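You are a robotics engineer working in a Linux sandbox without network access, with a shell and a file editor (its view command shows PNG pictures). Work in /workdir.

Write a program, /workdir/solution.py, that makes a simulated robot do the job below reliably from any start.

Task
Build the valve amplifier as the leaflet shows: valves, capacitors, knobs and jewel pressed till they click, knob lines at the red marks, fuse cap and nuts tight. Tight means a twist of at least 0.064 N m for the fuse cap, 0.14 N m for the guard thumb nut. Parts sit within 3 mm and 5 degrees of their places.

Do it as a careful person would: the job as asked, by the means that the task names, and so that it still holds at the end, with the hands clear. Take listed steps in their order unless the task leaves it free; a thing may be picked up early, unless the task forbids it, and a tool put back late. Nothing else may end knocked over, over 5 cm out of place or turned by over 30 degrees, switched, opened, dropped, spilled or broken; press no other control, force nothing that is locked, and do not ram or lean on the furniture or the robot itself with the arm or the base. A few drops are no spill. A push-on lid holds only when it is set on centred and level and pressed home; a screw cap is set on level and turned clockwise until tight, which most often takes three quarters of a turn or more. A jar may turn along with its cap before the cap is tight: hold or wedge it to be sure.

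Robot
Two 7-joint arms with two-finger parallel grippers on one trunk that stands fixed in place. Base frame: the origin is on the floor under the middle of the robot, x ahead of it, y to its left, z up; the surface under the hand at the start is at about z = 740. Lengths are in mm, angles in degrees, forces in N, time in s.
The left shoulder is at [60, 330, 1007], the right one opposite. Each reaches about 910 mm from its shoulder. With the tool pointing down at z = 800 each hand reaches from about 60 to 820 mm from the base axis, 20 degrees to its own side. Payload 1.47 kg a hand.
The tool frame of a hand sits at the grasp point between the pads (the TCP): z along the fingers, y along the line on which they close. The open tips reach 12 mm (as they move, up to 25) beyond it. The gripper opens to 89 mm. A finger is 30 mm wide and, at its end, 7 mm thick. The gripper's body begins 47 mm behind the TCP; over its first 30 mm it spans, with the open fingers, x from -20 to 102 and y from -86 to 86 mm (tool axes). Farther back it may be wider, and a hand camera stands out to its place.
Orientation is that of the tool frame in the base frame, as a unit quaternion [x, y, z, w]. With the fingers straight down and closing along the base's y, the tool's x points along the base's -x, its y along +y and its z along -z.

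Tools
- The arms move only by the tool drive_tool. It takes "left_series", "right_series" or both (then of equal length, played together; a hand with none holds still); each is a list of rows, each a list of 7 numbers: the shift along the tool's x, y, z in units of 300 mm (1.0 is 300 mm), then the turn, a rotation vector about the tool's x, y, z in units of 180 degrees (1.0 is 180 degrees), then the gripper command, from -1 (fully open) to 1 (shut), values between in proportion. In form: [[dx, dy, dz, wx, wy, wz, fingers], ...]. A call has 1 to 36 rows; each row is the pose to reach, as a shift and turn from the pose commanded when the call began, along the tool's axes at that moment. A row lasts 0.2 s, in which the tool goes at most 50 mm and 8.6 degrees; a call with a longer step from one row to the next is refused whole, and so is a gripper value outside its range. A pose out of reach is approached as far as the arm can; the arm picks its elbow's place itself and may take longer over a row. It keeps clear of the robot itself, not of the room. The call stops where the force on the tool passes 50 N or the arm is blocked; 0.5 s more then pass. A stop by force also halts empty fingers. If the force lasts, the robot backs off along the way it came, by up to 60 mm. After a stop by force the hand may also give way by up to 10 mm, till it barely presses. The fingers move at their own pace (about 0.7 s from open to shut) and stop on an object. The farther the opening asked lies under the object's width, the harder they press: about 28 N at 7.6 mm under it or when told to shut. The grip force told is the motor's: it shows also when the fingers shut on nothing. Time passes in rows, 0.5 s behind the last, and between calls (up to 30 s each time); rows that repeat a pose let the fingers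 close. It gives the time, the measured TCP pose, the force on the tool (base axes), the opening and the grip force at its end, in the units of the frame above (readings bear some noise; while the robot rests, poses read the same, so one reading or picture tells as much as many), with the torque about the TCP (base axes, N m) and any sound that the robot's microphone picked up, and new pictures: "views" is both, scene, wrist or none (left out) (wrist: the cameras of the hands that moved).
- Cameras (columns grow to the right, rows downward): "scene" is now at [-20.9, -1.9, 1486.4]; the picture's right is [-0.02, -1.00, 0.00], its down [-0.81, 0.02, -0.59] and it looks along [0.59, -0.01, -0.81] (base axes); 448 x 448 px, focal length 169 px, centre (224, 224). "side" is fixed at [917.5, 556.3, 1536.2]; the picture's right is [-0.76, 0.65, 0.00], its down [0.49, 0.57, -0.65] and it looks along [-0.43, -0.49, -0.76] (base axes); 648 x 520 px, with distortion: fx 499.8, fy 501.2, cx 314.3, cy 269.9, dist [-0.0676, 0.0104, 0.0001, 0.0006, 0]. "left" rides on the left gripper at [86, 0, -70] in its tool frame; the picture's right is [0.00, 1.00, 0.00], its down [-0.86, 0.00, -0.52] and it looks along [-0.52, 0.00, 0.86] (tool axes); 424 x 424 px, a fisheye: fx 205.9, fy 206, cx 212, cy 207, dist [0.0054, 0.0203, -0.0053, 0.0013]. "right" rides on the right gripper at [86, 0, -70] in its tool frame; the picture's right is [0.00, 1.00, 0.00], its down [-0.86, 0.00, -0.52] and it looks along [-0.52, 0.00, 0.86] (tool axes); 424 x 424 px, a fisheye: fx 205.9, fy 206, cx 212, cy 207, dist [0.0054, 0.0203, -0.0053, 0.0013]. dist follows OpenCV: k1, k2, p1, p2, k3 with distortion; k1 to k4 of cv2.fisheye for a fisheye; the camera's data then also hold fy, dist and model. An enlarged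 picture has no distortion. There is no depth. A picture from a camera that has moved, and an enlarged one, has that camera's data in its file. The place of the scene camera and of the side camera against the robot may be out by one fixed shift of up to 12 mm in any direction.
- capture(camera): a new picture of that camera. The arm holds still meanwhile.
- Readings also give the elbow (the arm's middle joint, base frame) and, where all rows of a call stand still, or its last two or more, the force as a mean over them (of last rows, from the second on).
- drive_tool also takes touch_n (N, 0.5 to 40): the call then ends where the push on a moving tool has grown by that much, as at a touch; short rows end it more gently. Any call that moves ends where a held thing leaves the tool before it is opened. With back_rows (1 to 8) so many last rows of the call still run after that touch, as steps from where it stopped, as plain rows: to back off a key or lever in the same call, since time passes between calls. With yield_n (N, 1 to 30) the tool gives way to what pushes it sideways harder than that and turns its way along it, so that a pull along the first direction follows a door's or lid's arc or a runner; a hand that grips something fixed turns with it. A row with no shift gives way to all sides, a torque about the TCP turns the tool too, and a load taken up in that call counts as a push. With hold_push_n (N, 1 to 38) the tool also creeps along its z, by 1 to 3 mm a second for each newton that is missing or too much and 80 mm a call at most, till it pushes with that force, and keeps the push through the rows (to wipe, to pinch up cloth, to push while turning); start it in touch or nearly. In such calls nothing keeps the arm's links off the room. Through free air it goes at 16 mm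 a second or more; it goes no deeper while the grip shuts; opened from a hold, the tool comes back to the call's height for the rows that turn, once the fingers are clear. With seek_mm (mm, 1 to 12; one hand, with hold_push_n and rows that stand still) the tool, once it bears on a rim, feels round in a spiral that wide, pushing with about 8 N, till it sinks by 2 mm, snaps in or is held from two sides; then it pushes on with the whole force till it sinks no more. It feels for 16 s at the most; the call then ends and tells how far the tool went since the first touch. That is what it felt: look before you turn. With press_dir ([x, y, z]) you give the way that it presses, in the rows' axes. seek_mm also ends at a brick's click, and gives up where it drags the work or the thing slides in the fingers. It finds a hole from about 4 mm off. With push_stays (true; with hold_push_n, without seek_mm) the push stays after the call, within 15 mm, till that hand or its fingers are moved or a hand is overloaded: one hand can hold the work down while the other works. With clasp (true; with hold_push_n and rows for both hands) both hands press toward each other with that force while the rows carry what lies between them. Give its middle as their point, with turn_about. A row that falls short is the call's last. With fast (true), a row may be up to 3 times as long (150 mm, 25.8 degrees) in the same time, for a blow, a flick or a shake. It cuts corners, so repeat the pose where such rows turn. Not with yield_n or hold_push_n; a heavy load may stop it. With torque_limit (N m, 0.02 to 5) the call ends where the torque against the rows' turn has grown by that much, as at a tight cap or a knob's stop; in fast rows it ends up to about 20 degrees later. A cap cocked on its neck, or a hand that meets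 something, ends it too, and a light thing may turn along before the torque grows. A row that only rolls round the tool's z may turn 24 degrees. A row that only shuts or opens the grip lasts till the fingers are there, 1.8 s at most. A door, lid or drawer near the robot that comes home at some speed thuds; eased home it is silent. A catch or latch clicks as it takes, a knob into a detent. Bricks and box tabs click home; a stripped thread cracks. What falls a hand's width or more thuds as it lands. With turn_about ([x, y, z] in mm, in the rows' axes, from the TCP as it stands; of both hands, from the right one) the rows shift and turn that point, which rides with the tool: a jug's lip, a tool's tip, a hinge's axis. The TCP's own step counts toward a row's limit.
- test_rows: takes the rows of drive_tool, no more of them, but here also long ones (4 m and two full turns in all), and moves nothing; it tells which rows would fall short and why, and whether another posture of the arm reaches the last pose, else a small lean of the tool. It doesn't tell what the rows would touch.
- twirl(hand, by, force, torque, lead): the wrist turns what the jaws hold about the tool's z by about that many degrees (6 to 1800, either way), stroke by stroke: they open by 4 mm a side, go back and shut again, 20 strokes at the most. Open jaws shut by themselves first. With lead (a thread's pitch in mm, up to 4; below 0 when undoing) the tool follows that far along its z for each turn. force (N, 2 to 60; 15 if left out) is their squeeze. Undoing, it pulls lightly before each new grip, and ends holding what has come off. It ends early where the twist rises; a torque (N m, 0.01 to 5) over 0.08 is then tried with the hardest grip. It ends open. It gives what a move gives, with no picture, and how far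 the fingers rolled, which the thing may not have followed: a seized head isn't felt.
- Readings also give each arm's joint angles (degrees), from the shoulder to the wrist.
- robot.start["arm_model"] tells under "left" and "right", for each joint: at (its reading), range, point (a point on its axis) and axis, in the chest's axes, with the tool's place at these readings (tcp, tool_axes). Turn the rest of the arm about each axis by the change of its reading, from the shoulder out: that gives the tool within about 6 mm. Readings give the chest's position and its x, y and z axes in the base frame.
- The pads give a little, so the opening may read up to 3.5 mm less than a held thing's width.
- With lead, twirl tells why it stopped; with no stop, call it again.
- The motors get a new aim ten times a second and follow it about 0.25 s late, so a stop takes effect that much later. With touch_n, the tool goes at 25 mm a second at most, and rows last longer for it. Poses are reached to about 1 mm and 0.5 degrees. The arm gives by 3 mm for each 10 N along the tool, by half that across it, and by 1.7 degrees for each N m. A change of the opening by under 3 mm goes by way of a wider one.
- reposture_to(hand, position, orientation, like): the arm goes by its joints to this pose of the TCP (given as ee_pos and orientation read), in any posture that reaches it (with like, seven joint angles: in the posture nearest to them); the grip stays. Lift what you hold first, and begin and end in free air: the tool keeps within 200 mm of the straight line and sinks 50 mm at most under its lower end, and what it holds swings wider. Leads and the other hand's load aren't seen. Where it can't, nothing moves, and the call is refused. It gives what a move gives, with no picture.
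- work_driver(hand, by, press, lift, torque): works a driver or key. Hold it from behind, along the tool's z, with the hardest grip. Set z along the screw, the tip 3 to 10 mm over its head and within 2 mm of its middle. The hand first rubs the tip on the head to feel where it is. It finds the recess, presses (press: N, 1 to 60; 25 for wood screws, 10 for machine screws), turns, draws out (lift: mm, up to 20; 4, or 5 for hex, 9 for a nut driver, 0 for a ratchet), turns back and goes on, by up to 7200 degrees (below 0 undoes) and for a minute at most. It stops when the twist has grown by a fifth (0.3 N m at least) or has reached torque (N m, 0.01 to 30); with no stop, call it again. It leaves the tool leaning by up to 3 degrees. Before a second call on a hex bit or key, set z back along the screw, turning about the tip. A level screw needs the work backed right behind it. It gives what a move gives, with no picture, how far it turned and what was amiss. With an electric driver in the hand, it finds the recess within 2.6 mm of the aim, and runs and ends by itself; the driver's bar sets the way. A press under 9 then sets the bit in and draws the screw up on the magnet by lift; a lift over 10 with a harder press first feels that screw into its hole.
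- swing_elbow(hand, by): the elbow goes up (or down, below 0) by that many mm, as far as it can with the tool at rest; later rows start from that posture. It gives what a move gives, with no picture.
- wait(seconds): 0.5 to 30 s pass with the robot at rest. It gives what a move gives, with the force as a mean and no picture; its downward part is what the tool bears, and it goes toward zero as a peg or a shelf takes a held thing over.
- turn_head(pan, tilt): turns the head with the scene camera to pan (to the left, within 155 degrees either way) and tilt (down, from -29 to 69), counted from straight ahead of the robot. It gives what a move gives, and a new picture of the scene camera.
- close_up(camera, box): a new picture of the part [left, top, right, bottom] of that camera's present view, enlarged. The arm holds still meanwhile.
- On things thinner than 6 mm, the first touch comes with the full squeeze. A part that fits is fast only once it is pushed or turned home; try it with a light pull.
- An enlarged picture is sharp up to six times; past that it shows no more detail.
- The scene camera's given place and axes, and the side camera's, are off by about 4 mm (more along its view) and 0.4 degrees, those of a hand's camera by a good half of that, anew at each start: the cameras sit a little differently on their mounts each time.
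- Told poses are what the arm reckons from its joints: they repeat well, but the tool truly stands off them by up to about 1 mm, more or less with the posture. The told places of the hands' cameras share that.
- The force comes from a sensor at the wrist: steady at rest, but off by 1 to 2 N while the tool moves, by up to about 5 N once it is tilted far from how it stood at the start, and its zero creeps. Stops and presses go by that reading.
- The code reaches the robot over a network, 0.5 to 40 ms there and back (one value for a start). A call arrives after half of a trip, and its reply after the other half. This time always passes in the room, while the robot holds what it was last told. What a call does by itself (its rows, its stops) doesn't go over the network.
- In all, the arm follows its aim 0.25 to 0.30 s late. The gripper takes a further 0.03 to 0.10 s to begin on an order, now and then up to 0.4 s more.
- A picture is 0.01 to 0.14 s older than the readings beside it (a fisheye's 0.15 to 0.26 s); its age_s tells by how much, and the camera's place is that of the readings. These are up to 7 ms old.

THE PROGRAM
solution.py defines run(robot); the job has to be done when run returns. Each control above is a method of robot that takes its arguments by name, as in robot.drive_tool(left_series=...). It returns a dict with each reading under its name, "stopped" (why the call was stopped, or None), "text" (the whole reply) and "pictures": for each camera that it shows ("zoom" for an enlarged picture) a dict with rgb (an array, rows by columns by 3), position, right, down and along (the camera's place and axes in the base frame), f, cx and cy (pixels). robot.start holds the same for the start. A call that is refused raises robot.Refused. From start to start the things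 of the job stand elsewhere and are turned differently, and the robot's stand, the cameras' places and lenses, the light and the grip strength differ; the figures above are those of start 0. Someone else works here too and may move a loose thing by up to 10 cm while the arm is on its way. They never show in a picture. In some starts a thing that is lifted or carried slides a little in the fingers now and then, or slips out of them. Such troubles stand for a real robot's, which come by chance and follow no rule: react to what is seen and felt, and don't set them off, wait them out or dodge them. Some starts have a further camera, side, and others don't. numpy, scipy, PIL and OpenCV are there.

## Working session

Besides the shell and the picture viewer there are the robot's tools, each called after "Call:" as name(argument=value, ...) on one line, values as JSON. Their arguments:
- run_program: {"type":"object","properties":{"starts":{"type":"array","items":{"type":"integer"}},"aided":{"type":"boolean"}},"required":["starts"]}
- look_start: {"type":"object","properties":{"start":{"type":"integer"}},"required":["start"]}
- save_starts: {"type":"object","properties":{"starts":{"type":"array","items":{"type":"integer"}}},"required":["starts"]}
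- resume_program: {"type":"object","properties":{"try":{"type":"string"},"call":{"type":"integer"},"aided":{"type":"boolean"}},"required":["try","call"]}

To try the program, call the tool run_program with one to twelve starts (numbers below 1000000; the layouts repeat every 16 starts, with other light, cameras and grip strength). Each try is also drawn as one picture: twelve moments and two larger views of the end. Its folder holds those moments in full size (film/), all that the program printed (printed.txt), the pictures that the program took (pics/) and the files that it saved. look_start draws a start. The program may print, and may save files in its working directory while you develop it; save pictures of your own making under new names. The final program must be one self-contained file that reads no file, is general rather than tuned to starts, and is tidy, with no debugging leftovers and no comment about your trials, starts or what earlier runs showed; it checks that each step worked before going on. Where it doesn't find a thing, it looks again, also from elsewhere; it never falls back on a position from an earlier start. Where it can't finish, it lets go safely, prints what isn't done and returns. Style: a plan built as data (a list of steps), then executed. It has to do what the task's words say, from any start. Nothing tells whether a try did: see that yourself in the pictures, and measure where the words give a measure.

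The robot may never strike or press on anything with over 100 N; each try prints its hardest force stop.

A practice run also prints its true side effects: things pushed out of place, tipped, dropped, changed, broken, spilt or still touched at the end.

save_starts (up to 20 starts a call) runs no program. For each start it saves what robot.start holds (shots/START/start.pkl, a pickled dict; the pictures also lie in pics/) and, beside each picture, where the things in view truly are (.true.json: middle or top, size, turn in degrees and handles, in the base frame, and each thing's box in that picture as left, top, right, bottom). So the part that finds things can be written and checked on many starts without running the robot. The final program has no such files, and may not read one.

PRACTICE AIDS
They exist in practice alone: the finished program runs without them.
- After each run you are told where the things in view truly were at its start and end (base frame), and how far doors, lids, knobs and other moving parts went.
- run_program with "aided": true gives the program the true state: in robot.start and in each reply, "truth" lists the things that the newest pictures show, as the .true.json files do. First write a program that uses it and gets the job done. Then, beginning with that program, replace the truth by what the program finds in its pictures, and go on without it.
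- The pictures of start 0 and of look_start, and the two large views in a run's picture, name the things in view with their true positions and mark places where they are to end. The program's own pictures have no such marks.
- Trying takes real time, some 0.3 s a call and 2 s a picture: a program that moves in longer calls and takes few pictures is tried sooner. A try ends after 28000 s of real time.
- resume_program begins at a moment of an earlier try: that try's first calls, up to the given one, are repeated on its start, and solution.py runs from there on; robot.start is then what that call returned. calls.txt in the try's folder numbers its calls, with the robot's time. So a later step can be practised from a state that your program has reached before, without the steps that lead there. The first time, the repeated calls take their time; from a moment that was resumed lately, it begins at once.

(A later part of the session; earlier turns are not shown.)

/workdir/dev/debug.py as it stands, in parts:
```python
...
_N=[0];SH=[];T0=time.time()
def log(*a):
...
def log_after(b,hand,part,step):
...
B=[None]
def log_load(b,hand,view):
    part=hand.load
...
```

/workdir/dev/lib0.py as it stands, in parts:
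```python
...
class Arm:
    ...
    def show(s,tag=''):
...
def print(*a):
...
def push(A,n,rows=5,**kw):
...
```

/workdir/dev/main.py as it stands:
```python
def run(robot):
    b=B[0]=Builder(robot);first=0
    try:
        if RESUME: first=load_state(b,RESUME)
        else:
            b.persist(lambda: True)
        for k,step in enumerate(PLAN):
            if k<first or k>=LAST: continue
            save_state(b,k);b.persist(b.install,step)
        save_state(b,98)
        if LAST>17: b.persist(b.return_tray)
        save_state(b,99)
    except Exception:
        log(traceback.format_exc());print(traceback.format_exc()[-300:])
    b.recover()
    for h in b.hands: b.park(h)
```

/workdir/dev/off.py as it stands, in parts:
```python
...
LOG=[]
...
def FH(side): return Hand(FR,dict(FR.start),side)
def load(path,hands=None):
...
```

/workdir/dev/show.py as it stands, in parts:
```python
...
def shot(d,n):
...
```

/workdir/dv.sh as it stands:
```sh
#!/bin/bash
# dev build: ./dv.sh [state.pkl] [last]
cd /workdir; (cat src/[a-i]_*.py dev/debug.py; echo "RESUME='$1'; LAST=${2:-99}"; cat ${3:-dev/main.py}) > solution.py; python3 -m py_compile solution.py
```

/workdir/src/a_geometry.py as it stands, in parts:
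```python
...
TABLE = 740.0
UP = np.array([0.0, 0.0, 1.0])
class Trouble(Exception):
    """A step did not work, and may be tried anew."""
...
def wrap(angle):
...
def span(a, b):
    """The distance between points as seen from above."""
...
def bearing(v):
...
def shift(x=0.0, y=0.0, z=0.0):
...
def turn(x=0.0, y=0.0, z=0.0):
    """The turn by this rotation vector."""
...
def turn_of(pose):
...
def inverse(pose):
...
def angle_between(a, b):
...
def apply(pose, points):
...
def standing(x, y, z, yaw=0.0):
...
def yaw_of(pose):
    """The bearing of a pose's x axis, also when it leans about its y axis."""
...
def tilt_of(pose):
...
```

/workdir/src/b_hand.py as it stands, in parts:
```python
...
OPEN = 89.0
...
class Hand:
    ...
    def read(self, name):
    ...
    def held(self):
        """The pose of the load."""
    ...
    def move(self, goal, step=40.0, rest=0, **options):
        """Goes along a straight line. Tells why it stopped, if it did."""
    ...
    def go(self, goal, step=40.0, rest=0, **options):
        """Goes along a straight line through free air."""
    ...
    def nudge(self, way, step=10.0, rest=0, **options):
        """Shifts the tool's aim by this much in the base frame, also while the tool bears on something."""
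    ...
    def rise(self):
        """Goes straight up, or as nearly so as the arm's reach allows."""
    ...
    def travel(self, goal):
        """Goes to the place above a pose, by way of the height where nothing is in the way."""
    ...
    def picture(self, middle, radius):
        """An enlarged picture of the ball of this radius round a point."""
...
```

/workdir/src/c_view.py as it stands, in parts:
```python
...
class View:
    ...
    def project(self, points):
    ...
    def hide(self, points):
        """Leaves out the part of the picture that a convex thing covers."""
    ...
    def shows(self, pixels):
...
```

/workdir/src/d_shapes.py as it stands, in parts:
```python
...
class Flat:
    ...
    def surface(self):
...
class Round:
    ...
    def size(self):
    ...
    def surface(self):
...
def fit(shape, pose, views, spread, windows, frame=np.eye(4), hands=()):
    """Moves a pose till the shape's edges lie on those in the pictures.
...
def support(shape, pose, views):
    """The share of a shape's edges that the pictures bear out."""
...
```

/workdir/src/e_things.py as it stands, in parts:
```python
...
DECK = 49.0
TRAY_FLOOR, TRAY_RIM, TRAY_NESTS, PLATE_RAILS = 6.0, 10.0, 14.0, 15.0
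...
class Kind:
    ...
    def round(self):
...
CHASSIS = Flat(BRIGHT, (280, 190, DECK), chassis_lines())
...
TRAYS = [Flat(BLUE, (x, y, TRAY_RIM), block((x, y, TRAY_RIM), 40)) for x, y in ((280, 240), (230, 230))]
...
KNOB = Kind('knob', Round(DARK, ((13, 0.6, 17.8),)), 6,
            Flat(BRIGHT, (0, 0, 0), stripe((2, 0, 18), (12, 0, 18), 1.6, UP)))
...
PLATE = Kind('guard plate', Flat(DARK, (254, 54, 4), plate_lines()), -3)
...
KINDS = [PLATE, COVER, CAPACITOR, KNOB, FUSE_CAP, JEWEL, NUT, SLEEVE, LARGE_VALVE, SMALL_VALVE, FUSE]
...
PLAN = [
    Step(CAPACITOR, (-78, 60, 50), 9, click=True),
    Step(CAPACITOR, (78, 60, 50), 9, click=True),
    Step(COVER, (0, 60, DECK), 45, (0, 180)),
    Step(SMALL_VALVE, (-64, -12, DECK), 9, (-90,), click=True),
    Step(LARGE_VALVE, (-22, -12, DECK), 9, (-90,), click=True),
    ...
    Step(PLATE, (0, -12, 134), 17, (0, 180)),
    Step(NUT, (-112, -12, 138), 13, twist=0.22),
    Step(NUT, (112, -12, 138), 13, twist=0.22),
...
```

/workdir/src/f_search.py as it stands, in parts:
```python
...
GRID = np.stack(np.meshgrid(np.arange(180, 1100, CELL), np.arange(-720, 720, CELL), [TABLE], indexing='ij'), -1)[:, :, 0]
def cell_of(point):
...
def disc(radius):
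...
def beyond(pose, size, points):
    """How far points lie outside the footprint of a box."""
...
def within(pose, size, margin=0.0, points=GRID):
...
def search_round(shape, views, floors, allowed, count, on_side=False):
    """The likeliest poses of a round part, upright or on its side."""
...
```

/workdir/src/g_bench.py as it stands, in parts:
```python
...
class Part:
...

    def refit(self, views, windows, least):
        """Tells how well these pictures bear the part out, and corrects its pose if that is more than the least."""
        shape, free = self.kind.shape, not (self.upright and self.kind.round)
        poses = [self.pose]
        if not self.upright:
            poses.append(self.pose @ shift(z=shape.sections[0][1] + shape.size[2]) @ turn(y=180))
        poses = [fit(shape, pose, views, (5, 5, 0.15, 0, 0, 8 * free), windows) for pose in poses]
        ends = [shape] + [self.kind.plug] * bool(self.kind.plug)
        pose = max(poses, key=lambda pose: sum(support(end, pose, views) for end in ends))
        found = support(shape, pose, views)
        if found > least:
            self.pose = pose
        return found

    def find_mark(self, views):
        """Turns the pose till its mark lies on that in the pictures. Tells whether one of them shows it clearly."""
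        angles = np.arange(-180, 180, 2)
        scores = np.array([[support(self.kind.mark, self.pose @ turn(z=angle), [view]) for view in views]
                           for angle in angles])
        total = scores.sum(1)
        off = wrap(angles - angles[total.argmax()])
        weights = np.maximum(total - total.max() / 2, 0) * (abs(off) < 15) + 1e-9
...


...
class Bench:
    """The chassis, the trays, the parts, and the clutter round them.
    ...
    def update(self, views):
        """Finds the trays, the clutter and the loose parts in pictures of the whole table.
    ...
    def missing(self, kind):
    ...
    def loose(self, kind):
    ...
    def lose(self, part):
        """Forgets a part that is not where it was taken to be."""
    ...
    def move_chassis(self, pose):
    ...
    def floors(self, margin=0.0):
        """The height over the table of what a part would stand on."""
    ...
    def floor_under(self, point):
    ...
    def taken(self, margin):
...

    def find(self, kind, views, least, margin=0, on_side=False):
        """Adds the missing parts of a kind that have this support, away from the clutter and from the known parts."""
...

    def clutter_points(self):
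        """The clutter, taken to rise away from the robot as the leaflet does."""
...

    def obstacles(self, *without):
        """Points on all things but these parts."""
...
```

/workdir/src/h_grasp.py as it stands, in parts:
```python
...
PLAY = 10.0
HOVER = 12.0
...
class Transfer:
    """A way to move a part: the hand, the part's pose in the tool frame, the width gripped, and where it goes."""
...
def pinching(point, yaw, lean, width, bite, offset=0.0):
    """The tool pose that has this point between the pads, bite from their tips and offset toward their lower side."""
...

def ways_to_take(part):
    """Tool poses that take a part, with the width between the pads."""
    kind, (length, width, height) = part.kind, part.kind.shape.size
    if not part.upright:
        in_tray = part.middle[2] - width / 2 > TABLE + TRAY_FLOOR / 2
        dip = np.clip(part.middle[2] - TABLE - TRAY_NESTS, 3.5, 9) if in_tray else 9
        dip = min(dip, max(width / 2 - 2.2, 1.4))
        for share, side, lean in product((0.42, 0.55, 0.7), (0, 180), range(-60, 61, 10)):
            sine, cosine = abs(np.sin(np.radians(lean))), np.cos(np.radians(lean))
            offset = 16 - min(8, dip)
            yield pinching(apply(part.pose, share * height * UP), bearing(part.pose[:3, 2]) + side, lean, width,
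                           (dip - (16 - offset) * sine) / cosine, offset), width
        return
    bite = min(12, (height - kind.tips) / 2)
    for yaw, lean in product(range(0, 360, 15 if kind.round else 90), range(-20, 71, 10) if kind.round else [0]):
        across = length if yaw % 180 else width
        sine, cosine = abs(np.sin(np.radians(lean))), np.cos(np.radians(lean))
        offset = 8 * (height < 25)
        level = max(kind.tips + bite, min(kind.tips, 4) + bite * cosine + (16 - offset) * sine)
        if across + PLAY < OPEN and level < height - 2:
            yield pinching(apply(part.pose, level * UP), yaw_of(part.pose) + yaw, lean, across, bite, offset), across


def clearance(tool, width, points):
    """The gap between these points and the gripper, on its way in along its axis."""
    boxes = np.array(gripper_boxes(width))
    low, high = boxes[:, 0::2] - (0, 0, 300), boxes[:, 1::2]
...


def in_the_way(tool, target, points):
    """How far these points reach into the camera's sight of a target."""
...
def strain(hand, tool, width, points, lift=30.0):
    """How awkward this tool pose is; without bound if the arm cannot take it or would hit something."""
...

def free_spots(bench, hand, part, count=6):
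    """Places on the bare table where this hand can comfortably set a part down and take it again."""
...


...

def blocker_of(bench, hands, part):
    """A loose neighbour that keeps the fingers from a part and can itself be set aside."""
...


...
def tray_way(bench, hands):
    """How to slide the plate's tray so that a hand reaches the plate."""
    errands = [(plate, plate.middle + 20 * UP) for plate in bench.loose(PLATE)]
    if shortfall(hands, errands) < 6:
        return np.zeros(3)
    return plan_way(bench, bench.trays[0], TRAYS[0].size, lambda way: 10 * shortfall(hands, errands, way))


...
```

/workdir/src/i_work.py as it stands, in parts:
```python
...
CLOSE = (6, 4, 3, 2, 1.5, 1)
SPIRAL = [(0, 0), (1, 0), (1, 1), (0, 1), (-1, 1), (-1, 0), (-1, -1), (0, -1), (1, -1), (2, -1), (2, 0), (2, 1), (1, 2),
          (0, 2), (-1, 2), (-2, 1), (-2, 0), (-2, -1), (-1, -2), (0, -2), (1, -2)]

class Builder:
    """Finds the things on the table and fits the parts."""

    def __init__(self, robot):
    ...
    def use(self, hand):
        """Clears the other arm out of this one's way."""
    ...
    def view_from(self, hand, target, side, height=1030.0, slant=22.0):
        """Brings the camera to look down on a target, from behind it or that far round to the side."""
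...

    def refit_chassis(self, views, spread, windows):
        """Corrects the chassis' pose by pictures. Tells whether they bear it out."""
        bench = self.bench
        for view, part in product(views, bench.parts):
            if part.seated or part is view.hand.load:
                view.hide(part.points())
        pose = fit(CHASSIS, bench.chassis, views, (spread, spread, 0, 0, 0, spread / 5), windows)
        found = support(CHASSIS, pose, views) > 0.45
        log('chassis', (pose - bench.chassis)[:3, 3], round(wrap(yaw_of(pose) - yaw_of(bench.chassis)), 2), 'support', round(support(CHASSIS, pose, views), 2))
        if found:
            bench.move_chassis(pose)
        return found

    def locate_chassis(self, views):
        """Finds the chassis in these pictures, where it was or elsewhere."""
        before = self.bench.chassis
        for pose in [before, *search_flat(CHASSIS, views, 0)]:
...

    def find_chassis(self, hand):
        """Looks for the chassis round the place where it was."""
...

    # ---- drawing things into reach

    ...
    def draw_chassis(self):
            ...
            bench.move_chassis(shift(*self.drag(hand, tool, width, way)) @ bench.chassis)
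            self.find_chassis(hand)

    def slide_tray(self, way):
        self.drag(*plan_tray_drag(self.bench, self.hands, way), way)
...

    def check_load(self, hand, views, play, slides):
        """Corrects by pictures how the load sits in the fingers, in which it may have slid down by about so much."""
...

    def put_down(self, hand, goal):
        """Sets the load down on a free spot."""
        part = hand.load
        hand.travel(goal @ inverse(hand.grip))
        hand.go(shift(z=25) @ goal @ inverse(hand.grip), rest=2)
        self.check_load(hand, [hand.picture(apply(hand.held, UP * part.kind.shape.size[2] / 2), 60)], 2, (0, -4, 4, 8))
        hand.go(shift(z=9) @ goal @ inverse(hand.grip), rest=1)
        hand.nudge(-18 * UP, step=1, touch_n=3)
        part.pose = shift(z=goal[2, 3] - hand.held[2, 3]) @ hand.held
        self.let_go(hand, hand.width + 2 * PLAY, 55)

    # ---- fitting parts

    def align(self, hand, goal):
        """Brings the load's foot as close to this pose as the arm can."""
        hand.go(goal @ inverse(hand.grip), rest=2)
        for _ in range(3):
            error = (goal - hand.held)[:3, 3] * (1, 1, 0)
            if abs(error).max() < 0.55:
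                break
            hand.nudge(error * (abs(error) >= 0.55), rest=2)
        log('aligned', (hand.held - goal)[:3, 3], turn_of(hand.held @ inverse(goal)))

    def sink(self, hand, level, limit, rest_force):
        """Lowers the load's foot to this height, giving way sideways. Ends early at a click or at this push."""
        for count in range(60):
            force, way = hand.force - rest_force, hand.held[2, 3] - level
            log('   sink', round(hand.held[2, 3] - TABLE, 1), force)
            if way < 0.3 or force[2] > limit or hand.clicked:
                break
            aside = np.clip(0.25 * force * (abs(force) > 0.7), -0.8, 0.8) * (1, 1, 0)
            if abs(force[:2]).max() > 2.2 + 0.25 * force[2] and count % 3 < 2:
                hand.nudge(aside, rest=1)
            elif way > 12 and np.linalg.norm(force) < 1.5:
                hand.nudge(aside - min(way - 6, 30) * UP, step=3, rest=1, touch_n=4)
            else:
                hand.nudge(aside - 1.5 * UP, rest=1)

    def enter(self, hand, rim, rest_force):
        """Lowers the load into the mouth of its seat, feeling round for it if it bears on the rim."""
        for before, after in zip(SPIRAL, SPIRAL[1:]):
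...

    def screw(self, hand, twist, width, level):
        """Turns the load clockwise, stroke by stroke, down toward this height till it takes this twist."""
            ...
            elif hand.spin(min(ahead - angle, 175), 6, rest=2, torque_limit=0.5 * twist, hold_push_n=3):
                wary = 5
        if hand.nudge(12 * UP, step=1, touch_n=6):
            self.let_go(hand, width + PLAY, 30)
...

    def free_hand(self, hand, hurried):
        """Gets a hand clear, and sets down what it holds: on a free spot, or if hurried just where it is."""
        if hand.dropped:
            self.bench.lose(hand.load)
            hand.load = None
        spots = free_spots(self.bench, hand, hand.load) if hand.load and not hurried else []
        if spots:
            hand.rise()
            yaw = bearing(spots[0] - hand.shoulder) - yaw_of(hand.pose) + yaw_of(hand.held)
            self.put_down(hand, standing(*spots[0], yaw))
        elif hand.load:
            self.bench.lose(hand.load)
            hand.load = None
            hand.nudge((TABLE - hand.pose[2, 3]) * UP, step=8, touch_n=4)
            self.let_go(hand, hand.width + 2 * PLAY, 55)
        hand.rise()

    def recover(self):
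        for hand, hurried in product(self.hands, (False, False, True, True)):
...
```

```bash
cd /workdir && cp -r src v/src_020 && python3 - <<'E'
import re
def sub(path, old, new):
    s=open(path).read(); assert s.count(old)==1,(path,old[:50],s.count(old)); open(path,'w').write(s.replace(old,new))
def between(path, a, b, new):
    s=open(path).read(); i=s.index(a); j=s.index(b,i) if b else len(s); open(path,'w').write(s[:i]+new+s[j:])
W='src/i_work.py'
between(W,'SPIRAL = ','\n\nclass Builder','')
between(W,'    def refit_chassis','    def locate_chassis','''    def refit_chassis(self, views, spread, windows):
        """Corrects the chassis' pose by pictures. Tells whether they bear it out."""
        bench = self.bench
        for view, part in product(views, bench.parts):
            if part is view.hand.load:
                view.hide(apply(view.tool @ view.hand.grip, part.kind.shape.surface()))
            elif part.seated:
                view.hide(part.points())
        pose = fit(CHASSIS, bench.chassis, views, (spread, spread, 0, 0, 0, spread / 5), windows)
        found = support(CHASSIS, pose, views) > 0.5
        log('chassis', (pose - bench.chassis)[:3, 3], round(wrap(yaw_of(pose) - yaw_of(bench.chassis)), 2), 'support', round(support(CHASSIS, pose, views), 2))
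        if found:
            bench.move_chassis(pose)
        return found

''')
between(W,'    def find_chassis','    # ---- drawing','''    def find_chassis(self):
        """Looks for the chassis round the place where it was, with an empty hand."""
        views, middle = [], apply(self.bench.chassis, DECK * UP)
        hand = min(self.hands, key=lambda hand: (bool(hand.load), span(hand.pose[:3, 3], middle)))
        for side in (-60, 60):
            self.view_from(hand, middle, side, height=1130, slant=5)
            views.append(hand.picture(middle, 210))
        self.locate_chassis(views)

    def sight_chassis(self, hand, seat):
        """Checks where the chassis is before the load goes to its seat; the plate is held aside to see past it."""
        views = []
        for aside in (-110, 110) if hand.load.kind is PLATE else (0,):
            hand.travel(seat @ shift(y=aside) @ inverse(hand.grip))
            views.append(hand.picture(seat[:3, 3], 130))
        if not self.refit_chassis(views, 4, CLOSE):
            self.find_chassis()
            self.use(hand)

''')
sub(W,"            self.find_chassis(hand)\n\n    def slide_tray","            self.find_chassis()\n\n    def slide_tray")
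between(W,'    def check_load','    def screw','''    def put_down(self, hand, goal):
        """Lowers the load onto a free spot till it or the fingers touch, and lets go."""
        part = hand.load
        hand.travel(goal @ inverse(hand.grip))
        self.lower(hand, shift(z=25) @ goal, 3)
        hand.nudge(-34 * UP, step=1, touch_n=3)
        part.pose = shift(z=goal[2, 3] - hand.held[2, 3]) @ hand.held
        self.let_go(hand, hand.width + 2 * PLAY, 55)

    # ---- fitting parts

    def lower(self, hand, goal, step):
        """Lowers the load to this pose. Backs off if it touches sooner, as it does when it has slid in the fingers."""
        if hand.move(goal @ inverse(hand.grip), step, rest=2, touch_n=3) and not hand.clicked:
            hand.nudge(2 * step * UP + 2 * UP, rest=2)

    def align(self, hand, goal):
        """Brings the load as exactly over this pose as the arm can."""
        hand.go(shift(z=(hand.held - goal)[2, 3]) @ goal @ inverse(hand.grip), rest=2)
        for _ in range(3):
            error = (goal - hand.held)[:3, 3] * (1, 1, 0)
            if abs(error).max() < 0.55:
                break
            hand.nudge(error * (abs(error) >= 0.55), rest=2)
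        log('aligned', (hand.held - goal)[:3, 3], turn_of(hand.held @ inverse(goal)))

    def sink(self, hand, level, limit, rest_force):
        """Lowers the load's foot to this height, giving way sideways. Ends early at a click or at this push."""
        for count in range(60):
            force, way = hand.force - rest_force, hand.held[2, 3] - level
            log('   sink', round(hand.held[2, 3] - TABLE, 1), force)
            if way < 0.3 or force[2] > limit or hand.clicked:
                break
            aside = np.clip(0.3 * force * (abs(force) > 0.7), -0.8, 0.8) * (1, 1, 0)
            if abs(force[:2]).max() > 2 + 0.2 * force[2] and count % 3 < 2:
                hand.nudge(aside, rest=1)
            elif way > 12 and np.linalg.norm(force) < 1.5:
                hand.nudge(aside - min(way - 6, 30) * UP, step=1.5, rest=1, touch_n=4)
            else:
                hand.nudge(aside - 1.5 * UP, rest=1)

    def enter(self, hand, mouth, limit, rest_force):
        """Lowers the load into the mouth of its seat. If it bears on the rim, lifts it and tries a little to the side."""
        spots, wish = [np.array(spot) for spot in product(range(-2, 3), range(-2, 3), [0])], np.zeros(3)
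        for _ in range(13):
            spots.sort(key=lambda spot: span(spot, wish) + 0.6 * np.linalg.norm(spot))
            self.align(hand, shift(*spots.pop(0)) @ mouth)
            self.sink(hand, mouth[2, 3] - 4, limit, rest_force)
            if hand.clicked or hand.held[2, 3] < mouth[2, 3] - 3.5:
                return
            wish = (hand.held - mouth)[:3, 3] + np.clip((hand.force - rest_force) / 1.5, -1, 1)
            log('feel', (hand.held - mouth)[:3, 3], hand.force - rest_force)
            hand.nudge(6 * UP, rest=1)
        raise Trouble(f'the {hand.load.kind.name} does not go into its seat')

    def seat(self, transfer, step):
        """Brings the part over its seat, takes aim, and puts it home."""
        hand, part, bench = transfer.hand, transfer.hand.load, self.bench
        home, level = inverse(bench.chassis) @ transfer.goal, transfer.goal[2, 3]
        bite = part.kind.shape.size[2] - part.kind.tips

        def goal(lift):
            return shift(z=lift) @ bench.chassis @ home

        self.sight_chassis(hand, goal(step.entry))
        hand.travel(goal(step.entry + HOVER) @ inverse(hand.grip))
        hand.sounds.clear()
        self.lower(hand, goal(step.entry + HOVER), 3)
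        rest_force = hand.force
        self.refit_chassis([hand.picture(goal(step.entry)[:3, 3], 70)], 1, CLOSE[3:])
        log_load(self, hand)
        self.lower(hand, goal(step.entry + 2.5), 1)
        if not hand.clicked:
            self.enter(hand, goal(step.entry), 9 if step.click else 5, rest_force)
        self.sink(hand, level - 4, 22 if step.click else 4, rest_force)
        log('entered', (hand.held - goal(0))[:3, 3])
        if step.twist:
            self.screw(hand, step.twist, transfer.width, level)
        elif not hand.clicked if step.click else hand.held[2, 3] > level + 0.6 * bite:
            raise Trouble(f'the {step.kind.name} does not go home')
        log('seated', (hand.held - goal(0))[:3, 3], turn_of(hand.held @ inverse(goal(0))), hand.sounds)
        part.pose = goal(0)
        self.let_go(hand, transfer.width + PLAY, max(bite + 10, 25))
        if step.click and not hand.clicked:
            raise Trouble(f'the {step.kind.name} came off again')
        part.seated = True
        log_after(self, hand, part, step)

''')
sub(W,"wary = 5\n","wary = 12\n")
between(W,'    def free_hand','    def recover','''    def free_hand(self, hand, hurried):
        """Gets a hand clear and sets down what it holds: on a free spot or where it came from, if hurried just there."""
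        if hand.dropped:
            self.bench.lose(hand.load)
            hand.load = None
        if hand.load and hurried:
            self.bench.lose(hand.load)
            hand.load = None
            hand.nudge((TABLE - hand.pose[2, 3]) * UP, step=8, touch_n=4)
            self.let_go(hand, hand.width + 2 * PLAY, 55)
        elif hand.load:
            self.use(hand)
            rest = plan_rest(self.bench, hand.load, [(0, hand, hand.grip, hand.width)])
            self.put_down(hand, rest.goal if rest and hand.load.kind is not PLATE else hand.load.pose)
        hand.rise()

''')
E_='src/e_things.py'
s=open(E_).read().replace('twist=0.22','twist=0.19');open(E_,'w').write(s)

G='src/h_grasp.py'
between(G,'def ways_to_take','def clearance','''def ways_to_take(part):
    """Tool poses that take a part, with the width between the pads. A lying part is taken across or by its ends."""
    kind, (length, width, height) = part.kind, part.kind.shape.size
    if not part.upright:
        in_tray = part.middle[2] - width / 2 > TABLE + TRAY_FLOOR / 2
        dip = np.clip(part.middle[2] - TABLE - TRAY_NESTS, 3.5, 9) if in_tray else 9
        dip = min(dip, max(width / 2 - 2.2, 1.4))
        holds = [(0.42, 0, width), (0.55, 0, width), (0.7, 0, width), (0.5, 90, height)]
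        for (share, yaw, across), side, lean in product(holds, (0, 180), range(-60, 61, 10)):
            sine, cosine = abs(np.sin(np.radians(lean))), np.cos(np.radians(lean))
            offset = 16 - min(8, dip)
            yield pinching(apply(part.pose, share * height * UP), bearing(part.pose[:3, 2]) + yaw + side, lean, across,
                           (dip - (16 - offset) * sine) / cosine, offset), across
        return
    tips = kind.tips if part.pose[2, 3] > TABLE + TRAY_RIM else max(kind.tips, 1.7)
    bite = min(12, (height - tips) / 2)
    for yaw, lean in product(range(0, 360, 15 if kind.round else 90), range(-20, 71, 10) if kind.round else [0]):
        across = length if yaw % 180 else width
        sine, cosine = abs(np.sin(np.radians(lean))), np.cos(np.radians(lean))
        offset = 8 * (height < 25)
        level = max(tips + bite, min(tips, 4) + bite * cosine + (16 - offset) * sine)
        if across + PLAY < OPEN and (level < height - 2 or not lean):
            yield pinching(apply(part.pose, level * UP), yaw_of(part.pose) + yaw, lean, across, bite, offset), across


''')
between(G,'def free_spots','def blocker_of','''def free_spots(room, hand, part, count=6):
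    """Places on the bare table where this hand can comfortably set a part down and take it again."""
    reach = span(GRID, hand.shoulder)
    merit = np.minimum(room, 90) - abs(reach - 480) / 5 - abs(GRID[..., 1] - hand.sign * 150) / 15
    merit[(room < min(25 + part.kind.shape.size[0] / 2, 0.7 * room.max())) | (reach < 330) | (reach > 660)] = -np.inf
    spots = []
    while len(spots) < count and np.isfinite(merit.max()):
        spots.append(GRID[np.unravel_index(merit.argmax(), merit.shape)])
        merit[span(GRID, spots[-1]) < 70] = -np.inf
    return spots


def takes_of(bench, hands, part, *without):
    """The clear ways to take a part, easiest first: cost, hand, the part's pose in the tool frame, and width."""
    points, missed = bench.obstacles(part, *without), bench.missed(part)
    near = points[span(points, part.middle) < 280]
    takes = [(cost + angle_between(hand.pose, tool) / 200 + in_the_way(tool @ shift(z=-40), part.middle, near) / 3
              + sum(15 for old in missed if angle_between(old, tool) < 25), hand, inverse(tool) @ part.pose, width)
             for hand in hands for tool, width in ways_to_take(part)
             if (cost := strain(hand, tool, width, near)) < np.inf]
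    return sorted(takes, key=lambda take: take[0])


def best_transfer(takes, goals, points, steepest, lift=None):
    """The easiest pair of a take and one of its hand's goals. Goals that are seats are entered from this lift."""
    found, known = None, {}
    for cost, hand, grip, width in takes:
        if 180 - tilt_of(grip) > steepest or found and cost > found.cost:
            continue
        for extra, goal in goals[hand]:
            tool = goal @ inverse(grip)
            key = hand, *np.round(tool[:3, :3], 1).flat, *np.round(tool[:3, 3] / 5)
            if key not in known:
                near = points[span(points, goal[:3, 3]) < 280]
                known[key] = strain(hand, tool, width, near, lift or 30)
                if lift and known[key] < np.inf:
                    known[key] += in_the_way(shift(z=lift) @ tool, goal[:3, 3] + lift * UP, near) / 2
            if cost + extra + known[key] < (found.cost if found else np.inf):
                found = Transfer(hand, grip, width, goal, bool(lift), cost + extra + known[key])
    return found


def plan_rest(bench, part, takes):
    """The best way to stand a part on a free spot, or else to lay it there."""
    room, points, shape = bench.free(), bench.obstacles(part), part.kind.shape
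    spots = {hand: free_spots(room, hand, part) for hand in {take[1] for take in takes}}

    def goals(attitude, swings, care):
        return {hand: [(rank / 3 + care * abs(swing), goal) for rank, spot in enumerate(spots[hand]) for swing in swings
                       for goal in [standing(*spot, bearing(hand.shoulder - spot) + swing) @ attitude]
                       if room[cell_of(apply(goal, shape.surface()))].min() > 6] for hand in spots}

    found = best_transfer(takes, goals(np.eye(4), range(0, 360, 30), 0), points, 62)
    if found or part.upright:
        return found
    on_side = shift(z=shape.size[0] / 2) @ inverse(standing(*part.middle, bearing(part.pose[:3, 2]))) @ part.pose
    return best_transfer(takes, goals(on_side, range(-90, 91, 30), 0.1), points, 180)


def plan_transfer(bench, hands, part, step=None):
    """The best way to bring a part to a step's seat; failing that, to a free spot."""
    takes, found = takes_of(bench, hands, part), None
    if step:
        seats = dict.fromkeys(hands, [(0, bench.seat(step, facing)) for facing in step.facings])
        found = best_transfer(takes, seats, bench.obstacles(part), 1 if step.twist else 21, step.entry + HOVER)
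    return found or plan_rest(bench, part, takes)


''')
sub(G,'''    errands = [(plate, plate.middle + 20 * UP) for plate in bench.loose(PLATE)]
''','''    errands = [(plate, plate.middle + 20 * UP) for plate in bench.loose(PLATE)
               if within(bench.trays[0], TRAYS[0].size, 0, plate.middle)]
''')

B='src/g_bench.py'
between(B,'    def refit','    def find_mark','''    def refit(self, views, windows, least):
        """Tells how well these pictures bear the part out, and corrects its pose if that is more than the least.

        A lying part may point either way. Like the plate, it may also rest with one end on something.
        """
        shape, free = self.kind.shape, not (self.upright and self.kind.round)
        poses = [self.pose]
        if not self.upright:
            poses.append(self.pose @ shift(z=shape.sections[0][1] + shape.size[2]) @ turn(y=180))
        poses = [fit(shape, pose, views, (5, 5, 0.15, 0, 0, 8 * free), windows) for pose in poses]
        ends = [shape] + [self.kind.plug] * bool(self.kind.plug)
        pose = max(poses, key=lambda pose: sum(support(end, pose, views) for end in ends))
        found = support(shape, pose, views)
        if len(views) > 1 and (self.kind is PLATE or not self.upright):
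            propped = fit(shape, pose, views, (5, 5, 5, 6, 6, 5), (6, *windows))
            found, pose = max((found, pose), (support(shape, propped, views) - 0.1, propped), key=lambda entry: entry[0])
        if found > least:
            self.pose = pose
        return found

''')
between(B,'    def find(self','    def clutter_points','''    def candidates(self, kind, views, margin, on_side):
        """Poses in which the pictures may show a part of this kind, away from the clutter and from the known parts."""
        shape = kind.shape
        if kind is PLATE:
            return [shift(z=TABLE + floor - pose[2, 3]) @ pose for height in (PLATE_RAILS, TRAY_FLOOR / 2)
                    for pose in search_flat(shape, views, height, 2) for floor in (PLATE_RAILS, TRAY_FLOOR, 0)]
        if not kind.round:
            return [shift(z=self.floor_under(pose[:3, 3]) - pose[2, 3]) @ pose
                    for pose in search_flat(shape, views, TRAY_FLOOR / 2)]
        allowed = ~(self.taken(3) | within(self.chassis, CHASSIS.size, 5))
        allowed &= (cv2.dilate(np.uint8(self.clutter), disc(margin)) == 0) | (self.floors() > 0)
        poses = search_round(shape, views, self.floors(), allowed, 16)
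        if kind.rolls and on_side:
            for outline, region in (shape, self.floors(-8) > 0), (kind.glass or shape, self.floors(8) == 0):
                poses += search_round(outline, views, self.floors(), allowed & region, 8, on_side=True)
        return poses

    def doubt(self, part):
        """What speaks against a part being there: that the fingers missed it, or that it is far from the work."""
        gap = min(beyond(pose, shape.size, part.middle) for shape, pose in zip(TRAYS + [CHASSIS], self.trays + [self.chassis]))
        return 0.08 * len(self.missed(part)) + max(gap - 150, 0) / 1000

    def find(self, kind, views, least, margin=0, on_side=False):
        """Adds the missing parts of a kind that have this support."""
        found = [Part(kind, pose) for pose in self.candidates(kind, views, margin, on_side)] if self.missing(kind) else []
        scores = [part.refit(views, (6, 4, 3, 2)[kind.round:], least) - self.doubt(part) for part in found]
        for score, part in sorted(zip(scores, found), key=lambda entry: -entry[0]):
            if score > least and self.missing(kind) and not self.taken(2)[cell_of(part.middle)]:
                if kind.mark and part.upright:
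                    part.find_mark([view for view in views if view.shows(view.project(part.middle[None]))[0]])
                self.parts.append(part)
                log('found', kind.name, round(score, 2), part.middle, 'up' if part.upright else 'lying', round(tilt_of(part.pose)))

''')
D='dev/debug.py'
between(D,'def log_load',None,'''def log_load(b,hand):
    part=Part(hand.load.kind,hand.held)
    for t in pickle.load(open(f'shots/{_N[0]:04d}.pkl','rb'))['truth'] or []:
        if t['name'].endswith(part.kind.name) and np.linalg.norm(t['centre']-part.middle)<30: log('   INHAND err',(np.array(t['centre'])-part.middle)@hand.pose[:3,:3],'tilt',t['tilt'],round(tilt_of(part.pose),1),'yaw',round(wrap(t['yaw']+(90 if part.kind is KNOB else -90)-yaw_of(part.pose)),1) if part.kind.mark else '')
''')
E
./dv.sh "" && cat > dev/t14.py <<'E'
# re-map from the last survey of a dev run: t14.py run firstshot state
exec(open('/workdir/dev/show.py').read().split("if __name__")[0])
d=sys.argv[1];n0=int(sys.argv[2]);fs=[int(f[-8:-4]) for f in sorted(glob.glob(d+'/shots/*.pkl')) if int(f[-8:-4])>=n0][:36]
V=[shot(d,n) for n in fs];s=V[0].s;H={k:FH(k) for k in('left','right')}
for v in V: H[v.s['side']].camera=v.s['camera'];v.hand=H[v.s['side']]
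B=Bench(s['chassis']);B.parts=[Part(KINDS[k],p,se) for k,p,se in s['parts']];t0=time.time();B.update(V);print(*LOG,f'{time.time()-t0:.0f}s',sep='\n')
for p in B.parts:
    if not p.seated and (not p.upright or p.kind is PLATE):
        T=plan_transfer(B,list(H.values()),p,[st for st in PLAN if st.kind is p.kind][-1])
        print(p.kind.name,p.middle,T and (T.hand.side,T.width,T.to_seat,round(T.cost,1),T.goal[:3,3],round(180-tilt_of(p.pose@inverse(T.grip)))))
E
(python3 dev/t14.py runs/020_start32 812 > v/a.txt 2>&1 & python3 dev/t14.py runs/020_start36 1012 > v/b.txt 2>&1; wait; python3 dev/t14.py runs/020_start35 735); cat v/a.txt v/b.txt
```

```text
found guard plate 0.26 [424.5   95.32 757.04] up 0
9s
guard plate [424.5   95.32 757.04] ('right', 54, True, np.float64(3.8), array([ 487.97, -112.07,  874.  ]), 0)
6s
guard plate [403.14 495.06 742.14] ('left', 54, True, np.float64(4.1), array([485.43, -38.81, 874.  ]), 0)
found small valve 0.65 [581.9  371.99 749.96] lying 90
31s
guard plate [799.72 284.89 757.39] None
small valve [581.9  371.99 749.96] ('left', 56.6, False, np.float64(26.9), array([542.88, 171.16, 750.3 ]), 50)
```

```bash
cd /workdir && cat > dev/t15.py <<'E'
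exec(open('/workdir/dev/show.py').read().split("if __name__")[0])
d='runs/020_start35';fs=[int(f[-8:-4]) for f in sorted(glob.glob(d+'/shots/*.pkl')) if int(f[-8:-4])>=735][:36]
V=[shot(d,n) for n in fs];sh=PLATE.shape
print([t for v in V for t in v.s['truth'] if 'plate' in t['name']][:1])
for h in (3,15,30):
  for p in search_flat(sh,V,h,2):
    o=[]
    for sp,w in (((5,5,5,6,6,5),(6,6,4,3,2)),((8,8,10,10,10,8),(16,12,9,6,4,3,2)),((8,8,10,10,10,8),(20,16,12,12,9,9,6,6,4,3,2))):
        q=fit(sh,p,V,sp,w);o+=[q[:3,3].round(),round(tilt_of(q)),round(support(sh,q,V),2)]
    print(h,p[:3,3],*o)
E
python3 dev/t15.py
```

```text
[{'name': 'guard plate', 'centre': [421.0, 91.0, 768.0], 'size': [254.0, 54.0, 4.0], 'yaw': -34.0, 'tilt': 12, 'foot_top_z': [740.0, 795.0]}]
3 [423.  96. 743.] [424.  94. 749.] 4 0.24 [424.  95. 758.] 7 0.3 [421.  91. 766.] 13 0.71
3 [423.  96. 743.] [424.  94. 749.] 4 0.24 [424.  95. 758.] 7 0.3 [421.  91. 766.] 13 0.71
15 [426.  96. 755.] [424.  95. 756.] 5 0.29 [421.  91. 766.] 13 0.71 [421.  91. 766.] 13 0.71
15 [426.  96. 755.] [424.  95. 756.] 5 0.29 [421.  91. 766.] 13 0.71 [421.  91. 766.] 13 0.71
30 [423.  93. 770.] [421.  91. 766.] 13 0.71 [421.  91. 766.] 13 0.71 [421.  91. 766.] 13 0.71
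30 [423.  93. 770.] [421.  91. 766.] 13 0.71 [421.  91. 766.] 13 0.71 [421.  91. 766.] 13 0.71
```

```bash
cd /workdir && python3 - <<'E'
def sub(path, old, new):
    s=open(path).read(); assert s.count(old)==1,(path,old[:50],s.count(old)); open(path,'w').write(s.replace(old,new))
sub('src/g_bench.py','''        if len(views) > 1 and (self.kind is PLATE or not self.upright):
            propped = fit(shape, pose, views, (5, 5, 5, 6, 6, 5), (6, *windows))
''','''        if len(views) > 1 and found < 0.6 and (self.kind is PLATE or not self.upright):
            propped = fit(shape, pose, views, (8, 8, 10, 10, 10, 8), np.geomspace(3 + max(shape.size) / 12, 2, 10))
''')
sub('src/g_bench.py','''            return [shift(z=TABLE + floor - pose[2, 3]) @ pose for height in (PLATE_RAILS, TRAY_FLOOR / 2)
                    for pose in search_flat(shape, views, height, 2) for floor in (PLATE_RAILS, TRAY_FLOOR, 0)]
''','''            return [pose for floor in (PLATE_RAILS, TRAY_FLOOR, 0) for pose in search_flat(shape, views, floor, 2)]
''')
E
(python3 dev/t14.py runs/020_start35 735 > v/a.txt 2>&1 & python3 dev/t2.py 17 > v/b.txt 2>&1; wait); cat v/a.txt v/b.txt;  (python3 dev/t6.py 16 17 18 19 20 21 22 23 > v/a.txt 2>&1 & python3 dev/t6.py 24 25 26 27 28 29 30 31 > v/b.txt 2>&1; wait); cat v/a.txt v/b.txt
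```

```text
6s
guard plate [421.2   91.86 768.06] ('right', 54, True, np.float64(5.3), array([ 487.97, -112.07,  874.  ]), 0)
17 17 1 -0 -0 2 L121 64s
16
     c:4 c:4 tc:6 sv:6 lv:5 lv:L10/15 sv:7 f:4 fc:X5 j:6 k:5 k:6 s:5 s:6 gp:4 tn:5 tn:5 5s
17 pull [-20  20] l w66 lean0 gap 15 again [0. 0. 0.]
     c:6 c:4 tc:10 sv:8>XL40/14>4 lv:8 lv:8 sv:7 f:4 fc:5 j:6 k:5 k:6 s:5 s:5 gp:4 tn:5 tn:5 10s
18 pull [-140  -20] l w66 lean0 gap 42 again [0. 0. 0.]
     c:4 c:4 tc:X6 sv:6 lv:6 lv:6 sv:7 f:5 fc:6 j:6 k:5 k:5 s:6 s:6 gp:5 tn:5 tn:L20/14>X5 7s
19 pull [-130   20] r w66 lean0 gap 39 again [0. 0. 0.]
     c:4 c:L10/7 tc:6 sv:4 lv:6 lv:6 sv:7 f:X4 fc:X4 j:7 k:5 k:5 s:5 s:6 gp:4 tn:5 tn:5 6s
20 pull [-30  50] r w66 lean0 gap 33 again [0. 0. 0.]
     c:4 c:L40/13>X4 tc:6 sv:4 lv:L20/14 lv:L60/19>6 sv:8 f:4 fc:5 j:6 k:7 k:6 s:6 s:7 gp:[tray [-40  10]]5 tn:5 tn:5 8s
21 pull [-190   30] r w66 lean0 gap 24 again [0. 0. 0.]
     c:4 c:L20/9 tc:7 sv:4 lv:L20/24 lv:L30/12>5 sv:7 f:5 fc:7 j:6 k:5 k:5 s:6 s:L10/8 gp:[tray [-60   0]]5 tn:L30/25>X5 tn:6 8s
22 pull [-60   0] l w52 lean0 gap 15 again [0. 0. 0.]
     c:4 c:5 tc:6 sv:5 lv:8 lv:L10/14>L40/14>X5 sv:7 f:4 fc:5 j:6 k:6 k:6 s:5 s:6 gp:4 tn:5 tn:L20/14>X5 11s
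23 pull [-40  20] r w66 lean0 gap 55 again [0. 0. 0.]
     c:4 c:L20/19>L40/15>4 tc:X6 sv:6 lv:8 lv:L20/17 sv:8 f:4 fc:5 j:6 k:5 k:5 s:6 s:5 gp:5 tn:5 tn:5 9s
24
     c:4 c:4 tc:6 sv:5 lv:10 lv:10 sv:8 f:4 fc:5 j:6 k:4 k:4 s:5 s:5 gp:4 tn:5 tn:18 5s
25
     c:4 c:L10/8 tc:6 sv:4 lv:9 lv:L10/19 sv:9 f:4 fc:5 j:6 k:5 k:6 s:5 s:5 gp:4 tn:5 tn:5 5s
26 pull [-80  30] r w66 lean0 gap 58 again [0. 0. 0.]
     c:4 c:4 tc:6 sv:5 lv:L10/14 lv:L30/11>7 sv:8 f:4 fc:5 j:6 k:5 k:6 s:6 s:5 gp:4 tn:5 tn:5 8s
27 pull [-130  -70] l w66 lean0 gap 12 again [0. 0. 0.]
     c:5 c:L20/10 tc:7 sv:6 lv:L20/9>7 lv:L50/16>8 sv:9 f:5 fc:6 j:L10/13 k:6 k:8 s:8 s:L10/8 gp:[tray [-80 -80]]5 tn:5 tn:5 9s
28 pull [-60  20] r w66 lean0 gap 45 again [0. 0. 0.]
     c:4>L40/14>4 c:L30/24>L30/15>4 tc:6 sv:5 lv:L20/25 lv:L10/17>L40/14>6 sv:7 f:4 fc:14 j:8 k:6 k:5 s:7 s:5 gp:4 tn:5 tn:L20/9>5 16s
29 pull [-120  -10] l w52 lean0 gap 51 again [0. 0. 0.]
     c:6>L40/14>5 c:L20/12 tc:6 sv:5 lv:L20/16 lv:L30/11>X6 sv:L20/9>X8 f:4 fc:5 j:7 k:5 k:6 s:5 s:6 gp:5 tn:5 tn:5 12s
30 pull [-80  50] r w66 lean0 gap 30 again [0. 0. 0.]
     c:4 c:L20/11 tc:6 sv:5 lv:L20/42 lv:L30/11>7 sv:7 f:X4 fc:6 j:6 k:6 k:6 s:6 s:7 gp:[tray [-20  20]]5 tn:5 tn:5 8s
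31
     c:4 c:6 tc:6 sv:4 lv:8 lv:8 sv:9 f:4 fc:5 j:6 k:4 k:5 s:5 s:5 gp:4 tn:5 tn:5 6s
```

```bash
cd /workdir && ./dv.sh ""
```

```text
(no output)
```

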